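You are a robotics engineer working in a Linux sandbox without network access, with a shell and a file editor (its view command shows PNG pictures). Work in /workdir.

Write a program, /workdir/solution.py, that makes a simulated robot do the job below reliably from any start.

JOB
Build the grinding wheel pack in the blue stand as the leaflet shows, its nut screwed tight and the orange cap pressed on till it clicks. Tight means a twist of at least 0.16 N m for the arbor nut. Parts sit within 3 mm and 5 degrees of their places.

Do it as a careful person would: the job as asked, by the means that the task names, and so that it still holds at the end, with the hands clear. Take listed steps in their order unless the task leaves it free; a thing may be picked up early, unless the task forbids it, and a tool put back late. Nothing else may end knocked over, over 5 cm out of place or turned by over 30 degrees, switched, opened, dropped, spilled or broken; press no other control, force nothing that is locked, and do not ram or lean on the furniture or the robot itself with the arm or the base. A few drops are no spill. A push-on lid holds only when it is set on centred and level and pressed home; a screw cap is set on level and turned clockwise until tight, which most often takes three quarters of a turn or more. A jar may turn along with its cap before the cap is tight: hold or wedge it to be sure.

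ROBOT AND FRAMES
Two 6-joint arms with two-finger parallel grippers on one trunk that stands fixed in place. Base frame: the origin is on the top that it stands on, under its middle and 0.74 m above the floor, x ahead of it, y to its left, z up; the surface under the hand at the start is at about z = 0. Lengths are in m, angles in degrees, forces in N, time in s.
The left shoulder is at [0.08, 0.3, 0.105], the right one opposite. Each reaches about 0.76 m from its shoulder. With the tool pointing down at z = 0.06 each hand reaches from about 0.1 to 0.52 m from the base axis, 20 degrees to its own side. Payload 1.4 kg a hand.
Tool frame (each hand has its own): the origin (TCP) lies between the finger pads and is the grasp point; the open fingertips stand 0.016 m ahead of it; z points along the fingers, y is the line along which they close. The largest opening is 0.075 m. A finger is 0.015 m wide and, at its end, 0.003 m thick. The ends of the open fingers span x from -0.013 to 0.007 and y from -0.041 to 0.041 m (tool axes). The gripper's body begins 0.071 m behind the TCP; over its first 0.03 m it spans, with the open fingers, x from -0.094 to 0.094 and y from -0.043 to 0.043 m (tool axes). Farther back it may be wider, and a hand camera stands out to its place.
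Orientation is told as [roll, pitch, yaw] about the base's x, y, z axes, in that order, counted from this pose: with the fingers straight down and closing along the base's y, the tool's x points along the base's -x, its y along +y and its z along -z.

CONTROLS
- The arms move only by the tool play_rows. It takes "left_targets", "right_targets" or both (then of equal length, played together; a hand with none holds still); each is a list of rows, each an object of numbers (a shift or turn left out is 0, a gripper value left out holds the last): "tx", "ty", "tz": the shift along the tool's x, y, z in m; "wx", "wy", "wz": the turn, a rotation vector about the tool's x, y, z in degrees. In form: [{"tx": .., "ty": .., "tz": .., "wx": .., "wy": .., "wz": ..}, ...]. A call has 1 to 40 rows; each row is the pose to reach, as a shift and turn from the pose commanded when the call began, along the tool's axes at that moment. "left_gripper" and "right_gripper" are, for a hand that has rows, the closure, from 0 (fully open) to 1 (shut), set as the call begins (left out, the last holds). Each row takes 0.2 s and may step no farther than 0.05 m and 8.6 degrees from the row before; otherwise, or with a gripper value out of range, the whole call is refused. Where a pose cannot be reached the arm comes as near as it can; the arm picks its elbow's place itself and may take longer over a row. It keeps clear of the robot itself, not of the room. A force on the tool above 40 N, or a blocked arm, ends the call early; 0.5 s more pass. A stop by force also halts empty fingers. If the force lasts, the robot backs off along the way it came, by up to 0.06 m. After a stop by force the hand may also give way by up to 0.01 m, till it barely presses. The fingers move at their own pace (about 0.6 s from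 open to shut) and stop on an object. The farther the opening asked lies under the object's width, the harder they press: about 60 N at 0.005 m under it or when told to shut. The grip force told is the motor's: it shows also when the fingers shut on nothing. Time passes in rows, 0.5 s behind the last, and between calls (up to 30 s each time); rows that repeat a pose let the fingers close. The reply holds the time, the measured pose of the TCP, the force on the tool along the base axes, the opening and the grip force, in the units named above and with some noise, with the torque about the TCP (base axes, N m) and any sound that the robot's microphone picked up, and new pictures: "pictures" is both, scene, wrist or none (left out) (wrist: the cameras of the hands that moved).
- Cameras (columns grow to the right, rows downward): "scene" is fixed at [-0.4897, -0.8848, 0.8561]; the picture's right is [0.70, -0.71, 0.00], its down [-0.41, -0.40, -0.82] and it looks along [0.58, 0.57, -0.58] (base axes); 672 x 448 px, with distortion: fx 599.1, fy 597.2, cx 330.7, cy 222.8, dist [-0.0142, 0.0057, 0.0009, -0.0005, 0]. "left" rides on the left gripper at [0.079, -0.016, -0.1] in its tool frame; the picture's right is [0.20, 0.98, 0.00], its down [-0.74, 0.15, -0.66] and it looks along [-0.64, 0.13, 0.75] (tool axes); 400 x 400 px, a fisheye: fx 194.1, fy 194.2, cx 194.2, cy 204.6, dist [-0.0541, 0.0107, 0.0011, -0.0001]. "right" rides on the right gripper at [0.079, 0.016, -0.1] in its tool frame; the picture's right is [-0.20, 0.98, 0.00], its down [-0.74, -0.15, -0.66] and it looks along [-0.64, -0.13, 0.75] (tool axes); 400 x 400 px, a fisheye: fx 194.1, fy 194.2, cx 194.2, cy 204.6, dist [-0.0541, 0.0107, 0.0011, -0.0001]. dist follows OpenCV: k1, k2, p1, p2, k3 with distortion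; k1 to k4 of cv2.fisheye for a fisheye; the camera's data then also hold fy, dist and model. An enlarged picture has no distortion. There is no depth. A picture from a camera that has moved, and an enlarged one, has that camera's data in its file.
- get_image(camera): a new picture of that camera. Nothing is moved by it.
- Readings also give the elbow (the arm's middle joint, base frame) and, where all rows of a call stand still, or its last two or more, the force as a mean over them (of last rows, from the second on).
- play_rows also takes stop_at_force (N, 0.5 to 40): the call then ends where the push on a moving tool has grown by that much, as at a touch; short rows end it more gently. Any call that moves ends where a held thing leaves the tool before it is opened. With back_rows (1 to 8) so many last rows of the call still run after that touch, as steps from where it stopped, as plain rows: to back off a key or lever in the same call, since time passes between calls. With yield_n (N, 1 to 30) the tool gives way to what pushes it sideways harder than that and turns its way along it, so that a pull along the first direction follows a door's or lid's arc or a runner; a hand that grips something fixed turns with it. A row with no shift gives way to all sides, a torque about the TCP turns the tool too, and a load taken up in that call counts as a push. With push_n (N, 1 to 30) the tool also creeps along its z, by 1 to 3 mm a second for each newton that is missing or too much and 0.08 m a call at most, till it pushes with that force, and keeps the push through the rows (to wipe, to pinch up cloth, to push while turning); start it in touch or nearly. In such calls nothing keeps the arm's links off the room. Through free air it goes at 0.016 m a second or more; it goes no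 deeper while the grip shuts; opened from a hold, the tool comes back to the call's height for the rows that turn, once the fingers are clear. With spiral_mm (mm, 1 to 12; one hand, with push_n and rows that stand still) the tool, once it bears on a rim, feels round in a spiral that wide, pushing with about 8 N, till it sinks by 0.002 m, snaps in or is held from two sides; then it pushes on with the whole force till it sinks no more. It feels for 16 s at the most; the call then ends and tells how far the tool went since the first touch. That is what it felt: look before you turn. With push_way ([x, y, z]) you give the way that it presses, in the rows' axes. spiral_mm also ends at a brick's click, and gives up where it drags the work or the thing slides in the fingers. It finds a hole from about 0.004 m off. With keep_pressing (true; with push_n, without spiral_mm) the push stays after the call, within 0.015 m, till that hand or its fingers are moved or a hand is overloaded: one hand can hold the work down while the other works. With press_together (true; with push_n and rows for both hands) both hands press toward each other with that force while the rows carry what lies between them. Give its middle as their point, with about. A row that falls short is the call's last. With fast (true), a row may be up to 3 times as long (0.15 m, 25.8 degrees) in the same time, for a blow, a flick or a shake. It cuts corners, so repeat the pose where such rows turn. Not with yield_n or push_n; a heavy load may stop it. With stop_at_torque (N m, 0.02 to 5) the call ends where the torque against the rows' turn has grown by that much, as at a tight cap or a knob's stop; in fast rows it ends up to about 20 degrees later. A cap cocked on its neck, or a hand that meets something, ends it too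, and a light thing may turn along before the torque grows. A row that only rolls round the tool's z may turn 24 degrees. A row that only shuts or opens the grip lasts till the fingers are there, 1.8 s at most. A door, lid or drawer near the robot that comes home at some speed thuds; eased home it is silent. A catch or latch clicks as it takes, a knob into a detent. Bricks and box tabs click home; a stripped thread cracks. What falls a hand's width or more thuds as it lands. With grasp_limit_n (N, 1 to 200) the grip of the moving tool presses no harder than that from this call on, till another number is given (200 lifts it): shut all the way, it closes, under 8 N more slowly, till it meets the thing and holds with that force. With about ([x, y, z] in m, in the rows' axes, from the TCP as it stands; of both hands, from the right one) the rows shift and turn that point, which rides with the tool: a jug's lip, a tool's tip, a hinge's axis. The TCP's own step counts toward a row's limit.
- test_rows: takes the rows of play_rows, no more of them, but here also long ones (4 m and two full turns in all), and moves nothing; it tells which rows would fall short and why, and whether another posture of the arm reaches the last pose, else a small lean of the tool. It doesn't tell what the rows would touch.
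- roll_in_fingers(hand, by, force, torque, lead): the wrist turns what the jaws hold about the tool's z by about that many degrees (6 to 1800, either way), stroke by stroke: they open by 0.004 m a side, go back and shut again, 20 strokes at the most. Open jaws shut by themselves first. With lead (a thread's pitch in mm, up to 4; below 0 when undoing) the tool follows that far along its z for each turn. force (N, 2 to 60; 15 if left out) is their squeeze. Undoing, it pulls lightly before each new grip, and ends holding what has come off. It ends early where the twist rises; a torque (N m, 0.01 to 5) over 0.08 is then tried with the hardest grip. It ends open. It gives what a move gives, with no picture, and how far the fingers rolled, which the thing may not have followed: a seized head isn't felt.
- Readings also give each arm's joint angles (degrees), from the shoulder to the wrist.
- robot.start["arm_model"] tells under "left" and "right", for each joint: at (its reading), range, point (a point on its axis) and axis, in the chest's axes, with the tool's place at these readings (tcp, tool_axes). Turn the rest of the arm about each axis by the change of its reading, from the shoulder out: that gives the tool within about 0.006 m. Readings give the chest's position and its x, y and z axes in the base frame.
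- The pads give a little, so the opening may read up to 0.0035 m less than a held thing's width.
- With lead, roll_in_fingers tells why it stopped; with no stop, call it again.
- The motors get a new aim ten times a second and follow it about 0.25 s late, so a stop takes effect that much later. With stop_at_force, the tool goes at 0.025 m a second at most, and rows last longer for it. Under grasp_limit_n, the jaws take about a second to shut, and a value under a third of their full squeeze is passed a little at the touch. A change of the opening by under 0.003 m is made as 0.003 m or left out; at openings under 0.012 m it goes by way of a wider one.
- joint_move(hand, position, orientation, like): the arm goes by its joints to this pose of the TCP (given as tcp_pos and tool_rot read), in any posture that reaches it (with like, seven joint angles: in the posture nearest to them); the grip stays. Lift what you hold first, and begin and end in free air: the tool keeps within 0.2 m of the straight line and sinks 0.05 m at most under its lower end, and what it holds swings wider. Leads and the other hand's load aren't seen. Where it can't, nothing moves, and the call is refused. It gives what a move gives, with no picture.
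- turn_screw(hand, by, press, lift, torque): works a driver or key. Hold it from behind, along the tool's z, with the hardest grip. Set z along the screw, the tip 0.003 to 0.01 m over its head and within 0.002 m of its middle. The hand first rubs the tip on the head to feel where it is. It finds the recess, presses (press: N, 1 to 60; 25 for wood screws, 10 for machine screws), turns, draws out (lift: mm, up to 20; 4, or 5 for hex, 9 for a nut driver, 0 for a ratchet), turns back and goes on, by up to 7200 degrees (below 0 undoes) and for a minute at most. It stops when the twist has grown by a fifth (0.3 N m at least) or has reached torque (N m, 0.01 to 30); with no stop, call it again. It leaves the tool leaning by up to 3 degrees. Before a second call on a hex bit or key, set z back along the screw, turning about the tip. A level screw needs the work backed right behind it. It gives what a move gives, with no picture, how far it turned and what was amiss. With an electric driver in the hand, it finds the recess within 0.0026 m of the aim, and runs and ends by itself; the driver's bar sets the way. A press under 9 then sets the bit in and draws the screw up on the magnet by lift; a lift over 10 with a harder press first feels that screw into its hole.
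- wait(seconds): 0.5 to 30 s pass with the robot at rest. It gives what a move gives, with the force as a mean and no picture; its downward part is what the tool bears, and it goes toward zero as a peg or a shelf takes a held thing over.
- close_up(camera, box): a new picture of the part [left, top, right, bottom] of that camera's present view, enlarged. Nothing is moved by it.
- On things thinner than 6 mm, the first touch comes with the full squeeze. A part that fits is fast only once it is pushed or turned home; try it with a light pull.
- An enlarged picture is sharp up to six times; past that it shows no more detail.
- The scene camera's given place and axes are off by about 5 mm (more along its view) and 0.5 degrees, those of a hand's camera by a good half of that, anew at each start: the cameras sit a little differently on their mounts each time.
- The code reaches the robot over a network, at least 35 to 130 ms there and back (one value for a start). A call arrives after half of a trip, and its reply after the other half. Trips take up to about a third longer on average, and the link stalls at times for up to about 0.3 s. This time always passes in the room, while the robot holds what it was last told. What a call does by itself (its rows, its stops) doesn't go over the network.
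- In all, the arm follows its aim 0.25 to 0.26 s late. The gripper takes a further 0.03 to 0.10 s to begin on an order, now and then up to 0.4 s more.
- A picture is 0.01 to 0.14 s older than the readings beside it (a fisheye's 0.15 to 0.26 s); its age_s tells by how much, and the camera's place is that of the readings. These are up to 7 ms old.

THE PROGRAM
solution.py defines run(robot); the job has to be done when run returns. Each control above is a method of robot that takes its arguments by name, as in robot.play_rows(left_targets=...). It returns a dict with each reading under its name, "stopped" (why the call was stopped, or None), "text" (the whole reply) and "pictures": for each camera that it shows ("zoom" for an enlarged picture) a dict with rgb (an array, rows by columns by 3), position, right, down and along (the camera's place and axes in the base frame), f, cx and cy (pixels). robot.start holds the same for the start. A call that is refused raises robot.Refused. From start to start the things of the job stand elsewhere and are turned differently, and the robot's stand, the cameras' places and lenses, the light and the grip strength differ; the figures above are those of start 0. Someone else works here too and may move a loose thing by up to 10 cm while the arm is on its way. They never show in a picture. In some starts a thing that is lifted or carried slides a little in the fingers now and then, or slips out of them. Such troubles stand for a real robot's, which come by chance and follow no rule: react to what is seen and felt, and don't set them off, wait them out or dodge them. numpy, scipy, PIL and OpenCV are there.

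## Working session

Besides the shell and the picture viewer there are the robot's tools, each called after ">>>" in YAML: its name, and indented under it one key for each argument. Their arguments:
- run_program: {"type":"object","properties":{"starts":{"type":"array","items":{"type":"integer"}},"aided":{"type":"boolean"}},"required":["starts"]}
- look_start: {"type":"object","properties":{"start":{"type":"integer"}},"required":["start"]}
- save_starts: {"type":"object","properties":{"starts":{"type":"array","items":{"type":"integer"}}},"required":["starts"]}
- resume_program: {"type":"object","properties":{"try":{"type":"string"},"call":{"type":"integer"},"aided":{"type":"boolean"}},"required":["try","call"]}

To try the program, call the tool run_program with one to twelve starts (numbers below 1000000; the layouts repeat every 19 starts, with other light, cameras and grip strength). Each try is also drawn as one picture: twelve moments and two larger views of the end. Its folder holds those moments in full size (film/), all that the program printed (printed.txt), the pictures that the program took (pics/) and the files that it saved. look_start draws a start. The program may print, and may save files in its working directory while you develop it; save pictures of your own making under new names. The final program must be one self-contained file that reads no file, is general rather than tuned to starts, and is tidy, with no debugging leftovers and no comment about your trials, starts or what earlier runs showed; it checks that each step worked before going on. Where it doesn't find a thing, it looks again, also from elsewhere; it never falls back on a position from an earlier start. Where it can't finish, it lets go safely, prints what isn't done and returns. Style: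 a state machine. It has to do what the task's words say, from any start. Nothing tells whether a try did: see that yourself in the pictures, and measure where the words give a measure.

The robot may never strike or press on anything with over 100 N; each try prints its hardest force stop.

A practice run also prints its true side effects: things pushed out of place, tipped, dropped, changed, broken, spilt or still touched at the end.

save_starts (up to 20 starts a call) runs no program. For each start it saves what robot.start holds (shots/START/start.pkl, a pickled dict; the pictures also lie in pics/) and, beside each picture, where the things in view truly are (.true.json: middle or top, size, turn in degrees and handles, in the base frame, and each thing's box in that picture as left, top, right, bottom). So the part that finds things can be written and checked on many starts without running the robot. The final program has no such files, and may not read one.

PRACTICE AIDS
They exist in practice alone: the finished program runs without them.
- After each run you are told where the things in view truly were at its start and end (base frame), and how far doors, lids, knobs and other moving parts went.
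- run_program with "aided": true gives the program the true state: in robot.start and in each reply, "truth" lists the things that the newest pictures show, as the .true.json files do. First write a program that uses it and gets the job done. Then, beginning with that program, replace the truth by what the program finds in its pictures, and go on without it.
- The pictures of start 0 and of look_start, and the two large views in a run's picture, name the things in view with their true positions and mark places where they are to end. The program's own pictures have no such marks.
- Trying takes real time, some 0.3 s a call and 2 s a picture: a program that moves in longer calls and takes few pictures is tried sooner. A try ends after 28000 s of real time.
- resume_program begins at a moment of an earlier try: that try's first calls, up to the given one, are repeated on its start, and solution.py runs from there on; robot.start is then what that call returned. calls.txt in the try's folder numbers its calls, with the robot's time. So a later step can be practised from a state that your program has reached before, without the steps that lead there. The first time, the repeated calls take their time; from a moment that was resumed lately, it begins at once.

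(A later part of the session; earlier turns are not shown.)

```bash
cd /workdir/dev && cat shapes.py things.py
```

```text
# ---------------------------------------------------------------- solids, and fitting them to a picture

class Turned:
    """A solid of revolution about z, from its section: (radius, height) in mm, anticlockwise."""

    def __init__(self, section, tint=(0, 0, 0), lift=0.0):
        self.tint = np.array(tint, float)
        self.corner = np.array(section, float) / 1000 + [0.0, lift]
        self.step = np.roll(self.corner, -1, 0) - self.corner
        self.length = np.linalg.norm(self.step, axis=1)
        self.normal = self.step[:, ::-1] * [1, -1] / self.length[:, None]

    def hit(self, eye, rays):
        """How far along each ray from the eye the solid begins."""
        nr, nz = self.normal.T
        rest = (self.normal * self.corner).sum(1) - nz * eye[2]
        rise = rays[:, 2:] * nz
        a = nr ** 2 * (rays[:, :2] ** 2).sum(1, keepdims=True) - rise ** 2 + 1e-18
        b = nr ** 2 * (rays[:, :2] @ eye[:2])[:, None] + rest * rise
        c = nr ** 2 * (eye[:2] @ eye[:2]) - rest ** 2
        root = np.sqrt(np.maximum(b * b - a * c, 0))
        far = np.stack([(-b - root) / a, (-b + root) / a])
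        r = np.hypot(eye[0] + far * rays[:, :1], eye[1] + far * rays[:, 1:2]) - self.corner[:, 0]
        z = eye[2] + far * rays[:, 2:] - self.corner[:, 1]
        along = (r * self.step[:, 0] + z * self.step[:, 1]) / self.length ** 2
        real = (np.abs(r * nr + z * nz) < 1e-6) & (along >= 0) & (along <= 1) & (far > 0)
        return np.where(real, far, np.inf).min((0, 2))

    def edges(self, eye, spacing):
        """Points on the rims and flanks that may show, with their tangents."""
        bearing, distance = np.arctan2(eye[1], eye[0]), np.hypot(*eye[:2]) + 1e-9
        for k, (radius, height) in enumerate(self.corner):
            if radius > 0:
                out = level(np.linspace(0, 2 * np.pi, max(12, int(2 * np.pi * radius / spacing)), endpoint=False))
                sight = np.stack([out @ eye - radius, np.full(len(out), eye[2] - height)], 1)
                out = out[(sight @ self.normal[k - 1] > 0) | (sight @ self.normal[k] > 0)]
                yield out * radius + UP * height, np.cross(UP, out)
            nr, nz = self.normal[k]
            cosine = (nr * radius + nz * (height - eye[2])) / (nr * distance) if abs(nr) > 0.1 else 2
            count = int(self.length[k] / spacing)
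            if abs(cosine) < 1 and 2 * radius + self.step[k, 0] > 0 and count:
                section = self.corner[k] + self.step[k] * (np.arange(count)[:, None] + 0.5) / count
                for sign in (1, -1):
                    plane = np.array([level(bearing + sign * np.arccos(cosine)), UP])
                    yield section @ plane, np.tile(unit(self.step[k] @ plane), (count, 1))


class Hull:
    """A convex solid: all that lies within `rounding` of the hull of its corners (mm)."""

    def __init__(self, corners, tint=(0, 0, 0), rounding=0.0):
        self.tint, self.rounding = np.array(tint, float), rounding / 1000
        self.corners = np.array(corners, float) / 1000
        hull = ConvexHull(self.corners)
        self.planes = hull.equations
        self.seams = [(a, b, self.corners[np.intersect1d(hull.simplices[a], hull.simplices[b])])
                      for a, others in enumerate(hull.neighbors) for b in others
                      if a < b and not np.allclose(self.planes[a], self.planes[b])]

    def hit(self, eye, rays):
        slope = rays @ self.planes[:, :3].T + 1e-12
        far = (0.7 * self.rounding - self.planes @ [*eye, 1.0]) / slope
        enters, leaves = np.where(slope < 0, far, 0).max(1), np.where(slope > 0, far, np.inf).min(1)
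        return np.where(enters < leaves, enters, np.inf)

    def edges(self, eye, spacing):
        faces_eye = self.planes @ [*eye, 1.0] > self.rounding
        for a, b, (start, end) in self.seams:
            if faces_eye[a] != faces_eye[b]:
                out = unit(np.cross(eye - start, end - start))
                out *= np.sign(out @ (start - self.corners.mean(0)))
                count = max(1, int(np.linalg.norm(end - start) / spacing))
                spots = (np.arange(count)[:, None] + 0.5) / count
                yield start + spots * (end - start) + out * self.rounding, np.tile(unit(end - start), (count, 1))


def box_corners(low, high):
    return np.array(list(itertools.product(*zip(low, high))), float)


def depths(solids, placed, rays):
    """For each solid, placed in the camera's frame, how far along each ray it begins."""
    eye = inverse(placed)[:3, 3]
    return np.array([solid.hit(eye, rays @ placed[:3, :3]) for solid in solids])


def nearest_solid(solids, placed, rays):
    far = depths(solids, placed, rays)
    return np.where(np.isfinite(far.min(0)), far.argmin(0), -1)


def contour(view, solids, placed, pixel_spacing=4.0):
    """The edge points that show: model points, pixels, normals, the change of tint across, and which are borders."""
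    sight = view.rays(view.size / 2 + np.array([[0, 0], [1, 0], [0, 1]]))
    pixel = np.linalg.norm(placed[:3, 3]) * np.linalg.norm(sight[1:] - sight[0], axis=1).mean()
    pieces = [piece for solid in solids for piece in solid.edges(inverse(placed)[:3, 3], pixel_spacing * pixel)]
    points, tangents = (np.concatenate(column) for column in zip(*pieces))
    seen = apply(placed, points)
    at = view.pixels(seen)
    shows = np.all((at > 3) & (at < view.size - 4), 1)
    for cover, where in [(solids, placed), *view.covers]:
        shows[shows] = depths(cover, where, unit(seen[shows])).min(0) > np.linalg.norm(seen[shows], axis=1) - 0.0003
    points, at = points[shows], at[shows]
    way = view.pixels(apply(placed, points + 1e-4 * tangents[shows])) - at
    normal = unit(way[:, ::-1] * [-1, 1] + 1e-12)
    aside = max(1.0, 0.0012 / pixel) * normal
    before, after = (nearest_solid(solids, placed, view.rays(at + side * aside)) for side in (-1, 1))
    tints = np.array([solid.tint for solid in solids] + [np.zeros(3)])
    change = tints[before] - tints[after]
    return points, at, normal, change, change.any(1) | ((before < 0) != (after < 0))


def chroma(colours):
    return (colours - colours.mean(-1, keepdims=True)) / (colours.mean(-1, keepdims=True) + 10)


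def edge_candidates(view, at, normal, tint, reach):
    """Along each normal: where the picture has edges, and how well each suits the expected change of tint."""
    offsets = np.arange(-reach, reach + 1)
    line = at[:, None] + offsets[:, None] * normal[:, None]
    colours = sum(view.sample(line + side * normal[:, None, ::-1] * [1, -1]) for side in (-1.5, 0, 1.5)) / 3
    fall = colours[:, :-2] - colours[:, 2:]
    slope = np.linalg.norm(fall, axis=2)
    tinted = tint.any(1)
    slope[tinted] = 0.1 * slope[tinted] + np.maximum((fall[tinted] * unit(tint[tinted])[:, None]).sum(2), 0)
    left, mid, right = slope[:, :-2], slope[:, 1:-1], slope[:, 2:]
    where = offsets[2:-2] + np.clip((right - left) / (2 * np.maximum(2 * mid - left - right, 1e-6)), -0.5, 0.5)
    contrast = mid / (colours[:, 2:-2].mean(2) + 20)
    hued = np.ptp(tint, axis=1) > 0
    hue = (chroma(colours[hued]) * unit(tint[hued])[:, None]).sum(2)
    contrast[hued] = 0.3 * contrast[hued] + np.maximum(hue[:, :-4] - hue[:, 4:], 0)
    strength = ((mid > left) & (mid >= right)) * mid ** 2 / (mid ** 2 + view.grain ** 2)
    return where, strength * contrast / (contrast.max(1, keepdims=True) + 1e-9)


Fit = collections.namedtuple('Fit', 'placed information match')


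def fit_edges(view, solids, prior, spread, widths, start=None):
    """Pull the solids' edges onto the picture's, from coarse to fine. Poses are in the camera's frame."""
    placed, firmness = prior if start is None else start, np.linalg.inv(spread)
    is_round = all(isinstance(solid, Turned) for solid in solids)
    for width in widths:
        found = contour(view, solids, placed, 3.0 if width < 3 else 5.0)
        if width > 3:
            found = [column[found[-1]] for column in found]
        points, at, normal, tint, border = found
        if border.sum() < 12:
            return Fit(placed, firmness, 0.0)
        where, strength = edge_candidates(view, at, normal, tint, int(2.5 * width + 4))
        for _ in range(4):
            seen = apply(placed, points)
            now = view.pixels(seen)
            shift = np.stack([((view.pixels(seen + step) - now) * normal).sum(1) for step in 1e-5 * np.eye(3)], 1) / 1e-5
            slopes = np.hstack([shift, np.cross(seen - placed[:3, 3], shift)])
            gap = where - ((now - at) * normal).sum(1, keepdims=True)
            pull = strength * np.exp(-gap ** 2 / (2 * width ** 2))
            miss = (pull ** 2 * gap).sum(1) / ((pull ** 2).sum(1) + 1e-12)
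            trust = pull.max(1) / (pull.max(1) + 0.2)
            weight = trust * np.where(border, 1.0, 0.5) / (2 * width) ** 2
            information = slopes.T @ (slopes * weight[:, None])
            pulled = slopes.T @ (weight * miss) - firmness @ difference(placed, prior)
            spin = np.concatenate([np.zeros(3), placed[:3, 2]]) * (1e4 if is_round else 0.0)
            placed = nudge(placed, np.linalg.solve(information + firmness + np.outer(spin, spin), pulled))
    fit_edges.last = (points, now, normal, border, miss, trust)  # DEBUG
    return Fit(placed, information, float(pull.max(1)[border].mean()))


def slide_over(view, solids, placed, span):
    """Slide the solids' borders over the picture, up to `span` metres: the best contrast met, and the pose there."""
    _, at, normal, tint, border = contour(view, solids, placed, 9.0)
    if border.sum() < 8:
        return 0.0, placed
    at, normal, tint = at[border], normal[border], tint[border]
    stride = max(2.0, np.ptp(at, axis=0).mean() / 30)
    count = int(min(span / np.linalg.norm(placed[:3, 3]) * view.focal[0] / stride, 20)) + 1
    shifts = stride * np.array(list(itertools.product(range(-count, count + 1), repeat=2)))
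    before, after = (view.sample(shifts[:, None] + at + side * stride * normal) for side in (-1, 1))
    fall = (before - after) / ((before + after).mean(2, keepdims=True) / 2 + 20)
    hued = np.ptp(tint, axis=1) > 0
    fall[:, hued] = (chroma(before) - chroma(after))[:, hued]
    contrast = np.where(tint.any(1), (fall * unit(tint + 1e-9)).sum(2), 0.5 * np.linalg.norm(fall, axis=2))
    scores = (contrast / (np.abs(contrast) + 0.25)).mean(1)
    sight = view.rays(view.pixels(placed[:3, 3]) + shifts[scores.argmax()])
    return float(scores.max()), pose(swing(unit(placed[:3, 3]), sight)) @ placed


# ---------------------------------------------------------------- the things of the job

def ring(inner, outer, low, high):
    return [(inner, low), (outer, low), (outer, high), (inner, high)]


class Part:
    """A piece of the pack. Its origin is the middle of its underside; measures are given in mm.

    `seat` is its height in the finished pack, `pinch` how high up its side the fingertips hold it.
    """

    def __init__(self, name, radius, height, seat, pinch, hue, *sections, weight=0.3, lean=30):
        self.name, self.hue, self.sections, self.weight, self.lean = name, hue, sections, weight, lean
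        self.radius, self.height, self.seat, self.pinch = np.array([radius, height, seat, pinch]) / 1000
        self.solids = self.lifted(0.0)

    def lifted(self, lift):
        return [Turned(*section, lift=lift) for section in self.sections]

    def outline(self, spare):
        rim = level(np.arange(8) * np.pi / 4) * (self.radius + spare)
        return np.concatenate([rim - UP * spare / 2, rim + UP * (self.height + spare / 2)])


RED, BLUE, YELLOW, GOLD = (2, -1, -1), (-1, -1, 2), (1, 1, -2), (1, 0.3, -1.3)
GREEN, PURPLE, ORANGE, SLATE, DARK = (-1.5, 2, -0.5), (1, -2, 1), (1, 0, -1), (0, -1, 1), (-1, -1, -1)
WHITE = (1, 1, 1)
ARBOR = Part('arbor', 20, 156, 25, 95, None,
             ([(0, 0), (13, 0), (14.8, 2), (14.8, 20), (20, 20), (20, 39.7), (9.9, 39.7), (9.9, 130.5),
               (7.9, 133), (7.9, 154), (6, 156), (0, 156)],), weight=4.7)
NUT = Part('arbor nut', 20, 12, 158, 3, None, (ring(8.3, 19.8, 0.5, 11.7), DARK), lean=24)
CAP = Part('orange cap', 13, 15, 170, 4, 26, ([(0, 0), (13, 0), (13, 13.2), (11.2, 15), (0, 15)], ORANGE), lean=10)
PACK = [
    ARBOR,
    Part('first red spacer', 16, 10, 65, 2, 2, (ring(10.1, 16, 0.5, 9.5), RED), lean=38),
    Part('gold flat wheel', 29, 10, 75, 2, 41, (ring(20.1, 29, 0.3, 9.7), GOLD), (ring(10.3, 20.1, 0.3, 9.7),), lean=36),
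    Part('blue spacer', 16, 15, 85, 4, 228, (ring(10.1, 16, 0.5, 14.5), BLUE)),
    Part('green bevel wheel', 28, 12, 100, 1, 130,
         ([(20.1, 0), (28, 0), (28, 5.8), (22.5, 12), (20.1, 12)], GREEN), (ring(10.4, 20.1, 0, 12),)),
    Part('second red spacer', 16, 10, 112, 2, 2, (ring(10.1, 16, 0.5, 9.5), RED)),
    Part('purple cup wheel', 29, 17, 122, 7, 282,
         ([(22.4, 6), (24.8, 6), (29, 14.1), (29, 17), (22.2, 17)], PURPLE), (ring(10.5, 22.4, 0, 6),)),
    Part('yellow spacer', 16, 22, 128, 13, 53, (ring(10.1, 16, 0.5, 21.5), YELLOW)),
    Part('brass washer', 19, 8, 150, 1.5, 40, (ring(10.4, 19, 0.1, 7.9), GOLD)),
    NUT,
    CAP,
]
STAND = [Hull(box_corners([-67, -67, 6.5], [67, 67, 17]), SLATE, 3),
         Turned([(0, 20), (30, 20), (30, 44.8), (15.1, 44.8), (15.1, 24), (0, 24)], SLATE)]
STAND_CORNERS = box_corners([-0.085, -0.085, 0], [0.085, 0.085, 0.03])
SOCKET_TOP, ARBOR_TIP, SHAFT_RADIUS, BOARD_TOP = 0.045, 0.181, 0.01, 0.008
BOARD = [Hull(box_corners([-86.5, -129, 1], [86.5, 129, 7]), WHITE, 1)]
LEAFLET = [Hull([(x + z / 2, y, z) for x, y, z in box_corners([0, -210, 0], [3, 210, 265])], WHITE)]
STAND_HUE, DUSTER_HUE = 216, 46
PEGS = np.array([[x, y, 0.008] for x in (-0.043, 0.043) for y in (-0.085, 0.0, 0.085)])
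FINGER = (np.array([(7, 0, 16), (7, 2.7, 16), (7, 7.7, -12), (7, 0, -12), (-4, 0, 16), (-15, 0, 4), (-26.3, 0, -12)]),
          np.array([(7, 7.7, -12), (7, 0, -12), (-26.3, 0, -12), (7, 26, -55), (7, 0, -55), (-56, 0, -55)]))
PALM = [Hull(box_corners([-100, -55, -200], [8, 55, -60]))]


def fingers(gap, rounding=0.0):
    return [Hull((piece + [0, 500 * gap, 0]) * [1, side, 1], DARK, rounding) for side in (1, -1) for piece in FINGER]
```

```bash
cd /workdir/dev && cat arm.py
```

```text
# ---------------------------------------------------------------- one arm

class Setback(Exception):
    """A step did not go as it should."""


FULL_GAP = 0.075
STIFFNESS = np.array([80.0, 80.0, 80.0, 10.0, 10.0, 10.0])
DRAG = np.radians([[-0.55, -0.5, -1.35, -1.3, -1.15, -0.85], [0.55, 0.65, 1.0, 1.3, 1.15, 0.85]])
DRAG_GROWTH = np.array([0.0, 0.11, 0.0, 0.0, 0.0, 0.0])
# An arm's errors: the joints' offsets, their give under weight, their backlash, and the camera's seat.
ERROR_MEAN = np.concatenate([np.zeros(6), np.radians([0, .04, .14, 0, .15, 0, .15, .07, .05, .07, .11, .11]), np.zeros(6)])
ERROR_SPREAD = np.concatenate([np.radians([1.5, .8, .8, 2, 2, 3.5, .001, .03, .05, .1, .15, .001] + [.05] * 6),
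                               [.004] * 3, [.006] * 3])


def bend(errors, q):
    return errors[:6] + errors[6:12] * own_weight(q)


def true_joints(errors, reading, command):
    return reading + bend(errors, reading) + errors[12:18] * np.clip((reading - command) / DRAG[1], -1, 1)


class Arm:
    """Moves one arm by its true joint angles, leading each joint by as much as its friction holds it back."""

    def __init__(self, robot, side):
        self.robot, self.side = robot, side
        self.lens = View(robot.start['pictures'][side])
        self.told_mount = inverse(read_pose(robot.start, side)) @ self.lens.told
        self.errors, self.drag = ERROR_MEAN.copy(), DRAG.copy()
        self.part = self.hold = None
        self._read(robot.start)
        self.command = self.reading

    def _read(self, reply):
        self.reply = reply
        self.reading = ik(self.side, read_pose(reply, self.side))
        self.gap = reply[self.side + '_finger_gap']

    @property
    def q(self):
        return true_joints(self.errors, self.reading, self.command)

    @property
    def tool(self):
        return fk(self.side, self.q)

    @property
    def load(self):
        return self.tool @ self.hold

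    @property
    def mount(self):
        return nudge(self.told_mount, self.errors[18:])

    @property
    def lead(self):
        return self.command + bend(self.errors, self.reading) - self.q - self.strain(self.q)

    def strain(self, q, push=np.zeros(3)):
        """How far the command has to lead to bear the held part and to push it with this force."""
        weight, lever = (self.part.weight, fk(self.side, q)[:3, :3] @ self.hold[:3, 3]) if self.part else (0.0, np.zeros(3))
        force = push + UP * weight
        return np.concatenate([force, np.cross(lever, force)]) @ jacobian(self.side, q) / STIFFNESS

    def bearing(self, point):
        return float(np.arctan2(*(point - BASES[self.side])[1::-1]))

    def carrying(self, target, turn=0.0):
        """The tool's pose that puts the held part at `target`, the hand turned by `turn` from straight outward."""
        axis = self.hold[:3, 2]
        axes = tool_axes(self.bearing(target[:3, 3]) + turn, np.arctan2(-axis[0], -axis[2]))
        axes = swing(axes @ axis, target[:3, 2]) @ axes
        return pose(axes, target[:3, 3] - axes @ self.hold[:3, 3])

    def anchor(self):
        """Command the pose that the arm is in, so that the command is known again."""
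        tool, self.command = fk(self.side, self.reading), self.reading
        self._read(self.robot.joint_move(hand=self.side, position=tool[:3, 3].tolist(), orientation=euler(tool),
                                         like=self.reply[self.side + '_joint angles']))

    def play(self, commands, gap=None, **options):
        steps = []
        for before, after in zip([self.command, *commands], commands):
            steps += joint_line(self.side, before, after, 0.04, np.radians(7))
        if gap is not None:
            options[self.side + '_gripper'] = float(np.clip(1 - gap / FULL_GAP, 0, 1))
        for first in range(0, len(steps), 40):
            origin = inverse(fk(self.side, self.command))
            moves = [origin @ fk(self.side, q) for q in steps[first:first + 40]]
            rows = [dict(zip(('tx', 'ty', 'tz', 'wx', 'wy', 'wz'),
                             [*move[:3, 3].tolist(), *np.degrees(rotvec(move[:3, :3])).tolist()])) for move in moves]
            reply = self.robot.play_rows(**{self.side + '_targets': rows}, **options)
            self._read(reply)
            self.command = steps[first + len(rows) - 1]
            if reply['stopped'] or 'out of reach' in reply['text']:
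                self.anchor()
                raise Setback(reply['stopped'] or 'a pose was out of reach')

    def follow(self, path, gap=None, rest=1, free=True, insist=False, push=np.zeros(3), **options):
        """Go through these joint angles, a row each. A move through free air also teaches the joints' drag."""
        start, lead, commands = self.q, self.lead, []
        held_back = lead * insist
        before_last = [start, *path][-2]
        path = [*path[:-1], *(before_last + share * (path[-1] - before_last) for share in (0.6, 0.9, 1.0))]
        for before, q in zip([start, *path], path):
            drag = self.drag * (1 + DRAG_GROWTH * np.abs(own_weight(q)))
            lead = np.clip(lead + 10 * (q - before), np.minimum(drag[0], held_back), np.maximum(drag[1], held_back))
            commands.append(q + lead - bend(self.errors, q) + self.strain(q, push))
        self.play(commands + commands[-1:] * rest, gap, **options)
        if free:
            sliding = lead / drag >= 1
            self.drag = DRAG * np.clip(self.drag / DRAG * (1 + 0.5 * sliding * (self.lead / drag - 1)), 0.5, 1.6)

    def glide(self, tool, step=0.008, **options):
        self.follow(straight(self.side, self.tool, tool, step), **options)

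    def settle(self, tool, across, upright, **options):
        for _ in range(6):
            miss = difference(tool, self.tool)
            if np.hypot(*miss[:2]) < across and abs(miss[2]) < upright and np.linalg.norm(miss[3:]) < 0.015:
                break
            self.glide(tool, insist=True, **options)

    def grip(self, gap, force=200):
        self.play([self.command] * 5, gap, grasp_limit_n=force)

    def _view(self, picture):
        view = View(picture)
        view.frame = self.tool @ self.mount
        view.covers = [(fingers(self.gap, 1.0) + PALM, inverse(self.mount))]
        return view

    def picture(self):
        return self._view(self.robot.get_image(camera=self.side)['pictures'][self.side])

    def zoom(self, points):
        """An enlarged picture of these points of the room."""
        box = self.lens.zoom_box(apply(inverse(self.tool @ self.mount), points))
        return self._view(self.robot.close_up(camera=self.side, box=box)['pictures']['zoom'])


def joint_line(side, start, end, shift, turn):
    halves = np.array([difference(fk(side, (start + end) / 2), fk(side, q)) for q in (start, end)])
    count = 2 * max(np.linalg.norm(halves[:, :3], axis=1).max() / shift, np.linalg.norm(halves[:, 3:], axis=1).max() / turn)
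    return list(np.linspace(start, end, int(count) + 2)[1:])


def reach(side, tool):
    q = ik(side, tool)
    if margin(q) < 0.02:
        raise Setback('a pose is out of reach')
    return q


def straight(side, start, end, step):
    change = difference(end, start)
    count = int(max(np.linalg.norm(change[:3]) / step, np.linalg.norm(change[3:]) / 0.07)) + 1
    return [reach(side, nudge(start, change * k / count)) for k in range(1, count + 1)]


def spread(shift, turn):
    return np.diag(np.concatenate([np.broadcast_to(shift, 3), np.broadcast_to(turn, 3)]) ** 2)


def locate(view, solids, guess, doubt, widths=(10, 6, 3, 1.5, 1)):
    """Fit solids whose pose in the room is about `guess`; `doubt` is its covariance along the room's axes."""
    axes, into_view = np.kron(np.eye(2), view.frame[:3, :3]), inverse(view.frame)
    tilts = [np.zeros(3), *(0.38 * level(np.arange(8) * np.pi / 4) if doubt[3, 3] > 0.04 else [])]
    starts = sorted((slide_over(view, solids, into_view @ guess @ pose(rot(tilt)), 3 * np.sqrt(doubt[0, 0])) for tilt in tilts),
                    key=lambda start: -start[0])
    fit = max((fit_edges(view, solids, into_view @ guess, axes.T @ doubt @ axes, widths, start) for _, start in starts[:3]),
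              key=lambda fit: fit.match)
    return Fit(view.frame @ fit.placed, axes @ fit.information @ axes.T, fit.match)


class Calibration:
    """Finds the arms' errors and the stand's place from what the hand cameras see of the stand and the fingers."""

    def __init__(self, arms, stand):
        self.arms, self.stand = arms, stand
        self.sightings = []

    def _note(self, arm, view, fit, floor, of_stand):
        axes = np.kron(np.eye(2), view.frame[:3, :3])
        doubt = np.linalg.inv(axes.T @ fit.information @ axes + np.eye(6)) * 9 + floor
        self.sightings.append((arm, arm.reading, arm.command, inverse(view.frame) @ fit.placed,
                               np.linalg.inv(np.linalg.cholesky(doubt)), of_stand))
        self._solve()

    def see_fingers(self, arm):
        view = arm.zoom(apply(arm.tool, box_corners([-0.004, -0.046, 0.0], [0.012, 0.046, 0.022])))
        view.covers = []
        fit = locate(view, fingers(arm.gap), arm.tool, spread(0.004, 0.002))
        if fit.match > 0.5:
            self._note(arm, view, fit, spread(0.0002, 0.02), False)
        return fit.match > 0.5

    def see_stand(self, arm):
        view = arm.zoom(apply(self.stand, STAND_CORNERS))
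        fit = locate(view, STAND, self.stand, spread(0.02, 0.06), (20, 12, 6, 3, 1.5, 1))
        if fit.match > 0.55:
            self._note(arm, view, fit, spread(0.0007, 0.002), True)
        return fit.match > 0.55

    def _solve(self):
        def unpack(x):
            errors = {arm: ERROR_MEAN + ERROR_SPREAD * share for arm, share in zip(self.arms, np.split(x[3:], 2))}
            return errors, nudge(self.stand, 0.1 * np.array([x[0], x[1], 0, 0, 0, x[2]]))

        def misfit(x):
            errors, stand = unpack(x)
            rows = [x]
            for arm, reading, command, seen, weight, of_stand in self.sightings:
                expected = inverse(nudge(arm.told_mount, errors[arm][18:]))
                if of_stand:
                    expected = expected @ inverse(fk(arm.side, true_joints(errors[arm], reading, command))) @ stand
                rows.append(weight @ difference(seen, expected))
            return np.concatenate(rows)

        first = np.concatenate([np.zeros(3)] + [(arm.errors - ERROR_MEAN) / ERROR_SPREAD for arm in self.arms])
        errors, self.stand = unpack(least_squares(misfit, first, loss='soft_l1', f_scale=2.5, max_nfev=6).x)
        for arm in self.arms:
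            arm.errors = errors[arm]
```

```bash
cd /workdir/dev && cat room.py see.py
```

```text
# ---------------------------------------------------------------- keeping clear of things

Block = collections.namedtuple('Block', 'placed half is_round')


def cuboid(placed, low, high):
    low, high = np.array(low), np.array(high)
    return Block(placed @ pose(position=(low + high) / 2), (high - low) / 2, False)


def column(placed, radius, low, high):
    return cuboid(placed, [-radius, -radius, low], [radius, radius, high])._replace(is_round=True)


def raised(placed, height):
    return pose(position=UP * height) @ placed


def ball_row(start, end, radius, count):
    return np.column_stack([np.linspace(start, end, count), np.full(count, radius)])


def hand_balls(side, gap):
    """Balls (x, y, z, radius) that cover the hand, the more loosely the farther they are from the fingertips."""
    balls = [ball_row([85, 20 if side == 'right' else -20, -112], [10, 0, -120], 21, 4),
             ball_row([-44, 0, -125], [-44, 0, -170], 44, 2)]
    balls += [ball_row([-84, y, z], [0, y, z], 14, 5) for y in (-33, -11, 11, 33) for z in (-83, -100)]
    for z, thick, radius in ((16, 3, 0), (12, 3.5, 0.5), (6, 4.5, 1.5), (-2, 6, 3), (-12, 8, 4), (-25, 13, 5), (-40, 19, 5), (-58, 26, 5)):
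        for y in np.outer([1, -1], 500 * gap + np.array([radius, thick])).ravel():
            balls.append(ball_row([7, y, z], [z - 20, y, z], radius, min(6, 2 + (16 - z) // 4)))
    return np.concatenate(balls) / 1000


def load_balls(part, hold):
    if part is ARBOR:
        balls = ball_row(UP * 0.018, UP * 0.14, 0.02, 7)
    else:
        rim = level(np.arange(8) * np.pi / 4) * (part.radius - part.height / 3) + UP * part.height / 2
        balls = np.column_stack([rim, np.full(8, part.height / 2)])
    return move_balls(hold, balls)


def move_balls(placed, balls):
    return np.column_stack([apply(placed, balls[:, :3]), balls[:, 3]])


SURROUNDINGS = [cuboid(np.eye(4), [-1, -2, -1], [2, 2, 0]), column(np.eye(4), 0.06, 0, 0.12),
                column(pose(position=[-0.02, 0, 0]), 0.05, 0, 0.8)]
SURROUNDINGS += [column(pose(position=base), 0.048, 0, 0.12) for base in BASES.values()]


class Space:
    """The free space of one arm among these blocks."""

    def __init__(self, side, blocks, hand):
        self.side, self.hand = side, hand
        self.into = np.array([inverse(block.placed)[:3] for block in blocks])
        self.half = np.array([block.half for block in blocks])[:, :, None]
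        self.is_round = np.array([block.is_round for block in blocks])

    def clearance(self, q):
        if margin(q) < 0.05:
            return -1.0
        frames = chain(self.side, q)
        hand = move_balls(frames[-1] @ TOOL_AT_ZERO, self.hand)
        shoulder, (elbow, wrist) = apply(frames[1], JOINT_POINTS[1]), apply(frames[2], JOINT_POINTS[2:4])
        upper, away = elbow - shoulder, hand[:, :3] - shoulder
        away -= np.outer(np.clip(away @ upper / (upper @ upper), 0, 1), upper)
        off_own_arm = (np.linalg.norm(away, axis=1) - hand[:, 3]).min() - 0.055
        return min(off_own_arm, self.distance(np.concatenate([hand, ball_row(elbow, wrist, 0.06, 4)])))

    def distance(self, balls):
        local = np.abs(self.into[:, :, :3] @ balls[:, :3].T + self.into[:, :, 3:])
        local[self.is_round, 0] = np.hypot(local[self.is_round, 0], local[self.is_round, 1])
        local[self.is_round, 1] = 0.0
        beyond = local - self.half
        outside = np.maximum(beyond, 0)
        distance = np.sqrt((outside * outside).sum(1)) + np.minimum(beyond.max(1), 0)
        return float((distance.min(0) - balls[:, 3]).min())

    def room_at(self, tool):
        return self.clearance(ik(self.side, tool))

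    def _ways_out(self, q):
        tool = fk(self.side, q)
        poses = [raised(tool, lift) for lift in (0.03, 0.08, 0.14)]
        poses.append(pose(tool_axes(q[0], 0.55), [*tool[:2, 3], 0.23]))
        poses += [pose(tool_axes(q[0], 0.5), BASES[self.side] + level(q[0]) * out + UP * height)
                  for out, height in ((0.22, 0.14), (0.25, 0.25), (0.35, 0.26))]
        return [q] + [way for way in (ik(self.side, tool) for tool in poses) if self.clearance(way) > 0.01]

    def route(self, start, goal):
        """Joint angles that lead from start to goal, by the shortest of some ways round that is free."""
        ends = [(fk(self.side, q)[:3, 3], self.clearance(q) - 0.002) for q in (start, goal)]

        @functools.cache
        def free(first, last):
            for q in joint_line(self.side, np.array(first), np.array(last), 0.012, 0.1):
                tcp = fk(self.side, q)[:3, 3]
                if self.clearance(q) < min(0.015, *(room + 0.1 * np.linalg.norm(tcp - end) for end, room in ends)):
                    return False
            return True

        def length(way):
            return np.linalg.norm(np.diff(way, axis=0) * [1, 1, 1, 0.5, 0.3, 0.2], axis=1).sum()

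        pairs = list(itertools.product(self._ways_out(start), self._ways_out(goal)))
        ways = sorted(([start, out, into, goal] for out, into in pairs), key=length)
        ways += sorted(([start, out, over, into, goal] for over in self._ways_out((start + goal) / 2)[1:]
                        for out, into in pairs), key=length)
        for way in ways:
            legs = [(a, b) for a, b in zip(way, way[1:]) if a is not b]
            if all(free(tuple(a), tuple(b)) for a, b in legs):
                return [q for a, b in legs for q in joint_line(self.side, a, b, 0.03, 0.09)]
        raise Setback('there is no free way')


def grasp_pose(part, heading, lean, lift=0.0):
    """The tool's pose in the frame of a part that it holds with the fingers' lowest corner just short of the axis."""
    axes = tool_axes(heading, lean)
    corner = axes @ [0.007, 0.0, 0.016]
    return pose(axes, UP * (part.pinch + lift) - level(heading) * np.interp(lean, [0, 0.7], [0.005, 0.001]) - corner)


def board_blocks(placed, has_holder):
    blocks = [cuboid(placed, [-0.0875, -0.13, -0.01], [0.0875, 0.13, 0.008])]
    blocks += [column(placed @ pose(position=peg), 0.01, -0.01, 0.005) for peg in PEGS]
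    return blocks + [cuboid(placed, [0.013, -0.115, 0], [0.073, -0.055, 0.029])] * has_holder


def leaflet_blocks(placed):
    """`placed` is the middle of the leaflet's front foot."""
    return [cuboid(placed, [0, -0.21, -0.01], [0.19, 0.21, 0.015]),
            cuboid(placed @ pose(rot([0, np.arctan(0.5), 0])), [0, -0.21, 0], [0.03, 0.21, 0.3])]


def part_blocks(part, placed):
    if part is ARBOR:
        return [column(placed, part.radius, 0, 0.04), column(placed, SHAFT_RADIUS, 0, part.height)]
    return [column(placed, part.radius, 0, part.height)]


def stand_blocks(placed, mounted):
    blocks = [cuboid(placed, [-0.07, -0.07, 0], [0.07, 0.07, 0.02]), column(placed, 0.03, 0, SOCKET_TOP)]
    return blocks + [block for part in mounted for block in part_blocks(part, raised(placed, part.seat))]


# ---------------------------------------------------------------- searching the table

CELL = 0.004
TABLE = np.stack(np.meshgrid(np.arange(-0.1, 0.8, CELL), np.arange(-0.85, 0.85, CELL), 0.0, indexing='ij'), -1)[:, :, 0]
FISHEYE_FIELD = np.radians(62)


def hue_gap(hue, other):
    return np.abs((hue - other + 180) % 360 - 180)


def round_probes(inner, outer, height):
    rim = level(np.arange(10) * np.pi / 5)
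    return np.stack([rim * inner, rim * outer], 1) + UP * height


def square_probes(half_x, half_y, spare):
    """Pairs of points just inside and just outside a level rectangle."""
    shares = (-0.75, -0.25, 0.25, 0.75)
    pairs = [[(side * (half_x + out), share * half_y, 0) for out in (-spare, spare)] for side in (-1, 1) for share in shares]
    pairs += [[(share * half_x, side * (half_y + out), 0) for out in (-spare, spare)] for side in (-1, 1) for share in shares]
    return np.array(pairs)


class Chart:
    """A hand camera's whole picture, laid out over the table."""

    def __init__(self, view):
        self.view, self.layers = view, {}
        self.hue, self.saturation, self.value = cv2.split(cv2.cvtColor(view.tone, cv2.COLOR_RGB2HSV))
        grid = np.stack(np.meshgrid(np.arange(2, view.size[0], 4), np.arange(2, view.size[1], 4)), -1)
        rays = view.rays(grid.reshape(-1, 2))
        hidden = rays[:, 2] < np.cos(FISHEYE_FIELD)
        for cover, where in view.covers:
            hidden |= nearest_solid(cover, where, rays) >= 0
        self.hidden = cv2.resize(hidden.reshape(grid.shape[:2]).astype(np.float32), tuple(view.size)) > 0

    def coloured(self, hue):
        return self.saturation * np.exp(-(hue_gap(self.hue, hue) / 18) ** 2) * np.minimum(self.value / 30, 1)

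    def dark(self):
        return -np.log(self.value + 10) - self.saturation / 2

    def pale(self):
        return np.log(self.value * (1 - self.saturation) + 10)

    def scores(self, likeness, probes):
        """For every place on the table: how much the likeness falls from the inner probes to the outer ones."""
        likeness = np.where(self.hidden, np.nan, likeness).astype(np.float32)

        def probe(point):
            height = round(point[2], 2)
            if height not in self.layers:
                self.layers[height] = self.view.pixels(apply(inverse(self.view.frame), TABLE + UP * height)).astype(np.float32)
            layer = cv2.remap(likeness, self.layers[height], None, cv2.INTER_LINEAR, borderValue=np.nan)
            return np.roll(layer, -np.round(point[:2] / CELL).astype(int), (0, 1))

        falls = np.nan_to_num([probe(inner) - probe(outer) for inner, outer in probes])
        return (falls / (np.abs(falls) + 0.2)).mean(0)

    def spots_like(self, part):
        likeness = self.dark() if part.hue is None else self.coloured(part.hue)
        return peaks([self.scores(likeness, round_probes(0.8 * part.radius, part.radius + 0.012, 0.02))], [0.0], 0.04, 3)


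def peaks(scores, yaws, apart, count):
    """The best (score, pose) pairs that lie apart, from one score table for each yaw."""
    best, turn, found = np.max(scores, 0), np.argmax(scores, 0), []
    for _ in range(count):
        cell = np.unravel_index(best.argmax(), best.shape)
        found.append((float(best[cell]), pose(rot(UP * yaws[turn[cell]]), TABLE[cell])))
        best[np.linalg.norm(TABLE - TABLE[cell], axis=2) < apart] = -1
    return found


def outlines(charts, likeness, probes, yaws, count):
    """Where the charts together show an outline best."""
    yaws = np.radians(yaws)
    scores = [sum(chart.scores(likeness(chart), probes @ rot(UP * yaw).T) for chart in charts) for yaw in yaws]
    return peaks(scores, yaws, 0.2, count)


def stand_spots(chart):
    return outlines([chart], lambda chart: chart.coloured(STAND_HUE), square_probes(0.07, 0.07, 0.014) + UP * 0.01, range(-40, 50, 10), 2)


def best_fit(charts, solids, guess, doubt):
    """The fit in the picture that tells most about the solids' place."""
    fits = [locate(chart.view, solids, guess, doubt, (4, 3, 2, 1)) for chart in charts]
    return max(fits, key=lambda fit: fit.match ** 6 * np.linalg.det(fit.information[:2, :2]) ** 0.5)


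def find_flat(charts, solids, probes, yaws, count):
    found = []
    for _, guess in outlines(charts, Chart.pale, probes, yaws, count):
        fit = best_fit(charts, solids, guess, spread([0.008, 0.008, 0.001], [0.003, 0.003, 0.1]))
        if fit.match > 0.45:
            found.append(pose(rot(UP * rotvec(fit.placed[:3, :3])[2]), fit.placed[:3, 3] * [1, 1, 0]))
    return found


def find_boards(charts):
    return find_flat(charts, BOARD, square_probes(0.0875, 0.13, 0.016) + UP * BOARD_TOP, range(-90, 90, 15), 2)


def find_leaflets(charts):
    sheet = (square_probes(0.148, 0.21, 0.02) + [0.148, 0, 0]) @ rot([0, -np.arctan(2), 0]).T
    return find_flat(charts, LEAFLET, sheet, range(-24, 25, 8), 1)


def find_dusters(charts):
    scores = [chart.scores(chart.coloured(DUSTER_HUE), round_probes(0.055, 0.12, 0.03)) for chart in charts]
    return [placed for score, placed in peaks([cv2.GaussianBlur(np.max(scores, 0), (0, 0), 3)], [0.0], 0.2, 1) if score > 0.4]
```

```bash
cd /workdir/dev && cat job.py
```

```text
# ---------------------------------------------------------------- the job

State = enum.Enum('State', 'SURVEY PICK PASS_ON ALIGN INSERT SLIDE SCREW PRESS CHECK RECOVER FINISH')
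Grasp = collections.namedtuple('Grasp', 'arm heading lean lift mounts')
HOVER = 0.012


class Job:
    def __init__(self, robot):
        self.robot = robot
        self.arms = [Arm(robot, side) for side in BASES]
        self.arm = self.arms[1]
        self.stand, self.furniture, self.boards, self.lying, self.mounted = None, [], [], {}, []

    @property
    def part(self):
        return PACK[len(self.mounted)]

    def space(self, arm, gap=None, without=None, alone=False):
        blocks = SURROUNDINGS + self.furniture + (stand_blocks(self.stand, self.mounted) if self.stand is not None else [])
        blocks += [block for part, placed in self.lying.items() if part is not without for block in part_blocks(part, placed)]
        other = self.arms[arm is self.arms[0]]
        if not alone:
            blocks.append(cuboid(other.tool, [-0.1, -0.05, -0.22], [0.1, 0.05, 0.016]))
            blocks.append(cuboid(chain(other.side, other.q)[2], [-0.03, -0.06, 0.32], [0.31, 0.06, 0.47]))
        hand = hand_balls(arm.side, arm.gap if gap is None else gap)
        if arm.part and not alone:
            hand = np.concatenate([hand, load_balls(arm.part, arm.hold)])
        return Space(arm.side, blocks, hand)

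    def travel(self, arm, tool, gap=None):
        arm.follow(self.space(arm, gap).route(arm.q, reach(arm.side, tool)), gap)

    def park(self, arm):
        heading = np.sign(BASES[arm.side][1]) * 0.9
        self.travel(arm, pose(tool_axes(heading, 0.5), BASES[arm.side] + level(heading) * 0.23 + UP * 0.25))

    def entry(self, part):
        return raised(self.stand, (SOCKET_TOP if part is ARBOR else ARBOR_TIP) + HOVER)

    def leans(self, arm, part):
        """The leans with which this arm can bring the part over the stand."""
        space, above = self.space(arm, 2 * part.radius, alone=True), raised(self.entry(part), 0.008)
        most = 30 if part in (NUT, CAP) else 42
        headings = arm.bearing(above[:3, 3]) + np.array([-0.6, 0.6] if part is NUT else [0.0])
        return [lean for lean in range(10, most + 1, 2)
                if all(space.room_at(unspun(above) @ grasp_pose(part, heading, np.radians(lean))) > 0 for heading in headings)]

    def plan_grasp(self, part, placed, arms):
        options = []
        for arm in arms:
            space, mounting = self.space(arm, open_gap(part), part, alone=True), self.leans(arm, part)
            lifts = np.arange(0, part.height - part.pinch - 0.0035, 0.002)
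            for lean, turn, lift in itertools.product({*range(-24, 43, 6), *mounting[:1]}, range(-110, 111, 10), lifts):
                cost = abs(lean - part.lean) + 0.25 * abs(turn) + 5000 * lift + 60 * (lean not in mounting)
                cost += 40 * np.linalg.norm(placed[:3, 3] - BASES[arm.side])
                heading = arm.bearing(placed[:3, 3]) + np.radians(turn)
                options.append((cost, space, Grasp(arm, heading, np.radians(lean), lift, lean in mounting)))
        least, best = np.inf, None
        for cost, space, grasp in sorted(options, key=lambda option: option[0]):
            if cost >= least:
                break
            tool = placed @ grasp_pose(part, *grasp[1:4])
            if min(space.room_at(tool) + 0.002, space.room_at(approach(part, placed, tool)) - 0.005) > 0:
                room = min(space.room_at(pose(position=0.004 * placed[:3, :3] @ way) @ tool) for way in level(np.arange(4) * np.pi / 2))
                cost += min(80, 15000 * max(0.0, 0.0005 - room))
                if cost < least:
                    least, best = cost, grasp
        if best is None:
            raise Setback(f'no hand can get at the {part.name}')
        return best

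    def look_at(self, arm, part, guess, doubt):
        view = arm.zoom(apply(guess, part.outline(0.006 + 2 * np.sqrt(doubt[0, 0]))))
        fit = locate(view, part.solids, guess, doubt)
        if fit.match < 0.4:
            raise Setback(f'the {part.name} is not where it was expected')
        return unspun(fit.placed)

    def look_at_load(self):
        arm = self.arm
        arm.hold = inverse(arm.tool) @ self.look_at(arm, arm.part, arm.load, spread(0.003, 0.08))

    def pack_solids(self):
        return STAND + [solid for part in self.mounted for solid in part.lifted(part.seat)]

    def look_at_stand(self):
        view = self.arm.zoom(apply(self.stand, STAND_CORNERS))
        fit = locate(view, self.pack_solids(), self.stand, spread(0.005, [0.005, 0.005, 0.03]), (12, 6, 3, 1.5, 1))
        if fit.match < 0.4:
            raise Setback('the stand is not where it was')
        return fit.placed

    def pick(self):
        part = self.part
        grasp = self.plan_grasp(part, self.lying[part], self.arms)
        if grasp.arm is not self.arm:
            self.park(self.arm)
        arm = self.arm = grasp.arm
        placed = self.lying[part]
        self.travel(arm, approach(part, placed, placed @ grasp_pose(part, *grasp[1:4])), open_gap(part))
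        placed = self.lying[part] = self.look_at(arm, part, placed, spread(0.005, 0.01 if part is ARBOR else 0.3))
        grasp = self.plan_grasp(part, placed, [arm])
        tool = placed @ grasp_pose(part, *grasp[1:4])
        self.travel(arm, approach(part, placed, tool))
        arm.glide(pose(position=0.004 * placed[:3, 2]) @ tool)
        placed = self.lying[part] = self.look_at(arm, part, placed, spread(0.003, 0.01 if part is ARBOR else 0.05))
        tool = placed @ grasp_pose(part, *grasp[1:4])
        arm.settle(tool, 0.0015, 0.001, free=False)
        arm.grip(0.0)
        if not -0.005 < arm.gap - grip_width(part) < 0.002:
            raise Setback(f'the fingers missed the {part.name}')
        arm.part, arm.hold = part, inverse(arm.tool) @ self.lying.pop(part)
        arm.glide(raised(tool, 0.045 if part is ARBOR else 0.025), free=False)
        self.look_at_load()
        return State.ALIGN if grasp.mounts else State.PASS_ON

    def plan_rest(self, part):
        """A free place where the holding arm can lay the part down and an arm can take it up for mounting."""
        giver, giving = self.arm, self.space(self.arm, open_gap(part))
        spots = [pose(position=(x, self.stand[1, 3] + y, 0)) for x in np.arange(0.1, 0.46, 0.02) for y in np.arange(-0.46, 0.47, 0.02)]
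        spots += [pose(position=apply(board, [0, y, BOARD_TOP])) for board in self.boards for y in (-0.0425, 0.0425)]
        rim = np.column_stack([level(np.arange(12) * np.pi / 6) * (part.radius + 0.02) + UP * 0.003, np.full(12, 0.002)])
        spots = [spot for spot in spots if giving.distance(move_balls(spot, np.concatenate([rim, rim * [0.4, 0.4, 1, 1]]))) > 0]
        options = []
        for taker in self.arms:
            taking = self.space(taker, open_gap(part), alone=True)
            for lean, spot in itertools.product(self.leans(taker, part)[::3], spots):
                span = np.linalg.norm(spot[:3, 3] - BASES[taker.side])
                cost = abs(lean - part.lean) + 200 * abs(span - 0.32) + 30 * np.linalg.norm(spot[:3, 3] - giver.load[:3, 3])
                options.append((cost, taking, spot, spot @ grasp_pose(part, taker.bearing(spot[:3, 3]), np.radians(lean))))
        for _, taking, spot, tool in sorted(options, key=lambda option: option[0]):
            if taking.room_at(raised(tool, 0.01)) > 0.006:
                for turn in np.radians([0, 30, -30, 60, -60]):
                    if giving.room_at(giver.carrying(raised(spot, 0.015), turn)) > 0.008:
                        return spot, turn
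        raise Setback(f'there is no place to lay the {part.name} down')

    def pass_on(self):
        arm, part = self.arm, self.arm.part
        spot, turn = self.plan_rest(part)
        self.travel(arm, arm.carrying(raised(spot, 0.025), turn))
        arm.glide(arm.carrying(raised(spot, -0.002), turn), 0.004, free=False)
        self.let_go()
        self.lying[part] = spot
        arm.glide(raised(arm.tool, 0.035), free=False)
        return State.PICK

    def align(self):
        arm, part = self.arm, self.part
        self.travel(arm, arm.carrying(raised(self.entry(part), 0.006)))
        arm.glide(arm.carrying(self.entry(part)))
        self.axis = self.look_at_stand()
        self.look_at_load()
        return {ARBOR: State.INSERT, NUT: State.SCREW, CAP: State.PRESS}.get(part, State.SLIDE)

    def on_axis(self, height, turn=0.0):
        return self.arm.carrying(self.axis @ pose(position=UP * height), turn)

    @property
    def load_height(self):
        return (inverse(self.axis) @ self.arm.load)[2, 3]

    def let_go(self):
        arm = self.arm
        arm.grip(open_gap(arm.part))
        arm.part = None

    def insert(self):
        arm = self.arm
        arm.settle(self.on_axis(SOCKET_TOP + 0.005), 0.001, 0.003)
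        arm.glide(self.on_axis(ARBOR.seat), 0.002, free=False)
        arm.glide(self.on_axis(ARBOR.seat - 0.002), free=False, push=-UP * ARBOR.weight)
        self.let_go()
        return State.CHECK

    def slide(self):
        arm, part = self.arm, self.part
        arm.settle(self.on_axis(ARBOR_TIP + 0.004), 0.0015, 0.003)
        arm.glide(self.on_axis(ARBOR_TIP - 0.016), 0.003, free=False)
        if self.load_height > ARBOR_TIP - 0.009:
            arm.glide(self.on_axis(ARBOR_TIP + HOVER))
            return State.ALIGN
        lowest = ARBOR_TIP + 0.012 - (0.071 + arm.hold[2, 3]) / -arm.hold[2, 2]
        arm.glide(self.on_axis(max(part.seat + 0.001, lowest)), 0.004, free=False)
        self.let_go()
        return State.CHECK

    def screw(self):
        return State.FINISH

    def check(self):
        arm, part = self.arm, self.part
        arm.glide(self.on_axis(ARBOR_TIP + 0.018 - part.pinch), 0.012)
        self.mounted.append(part)
        return State.PICK if len(self.mounted) < len(PACK) else State.FINISH


def grip_width(part):
    return 2 * (SHAFT_RADIUS if part is ARBOR else part.radius)


def open_gap(part):
    return min(FULL_GAP, grip_width(part) + (0.03 if part is ARBOR else 0.014))


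def approach(part, placed, tool):
    return pose(position=placed[:3, 2] * (part.height - part.pinch + 0.025)) @ tool


def run(robot):
    job, state = Job(robot), State.SURVEY
    while state is not State.FINISH:
        state = getattr(job, state.name.lower())()
```

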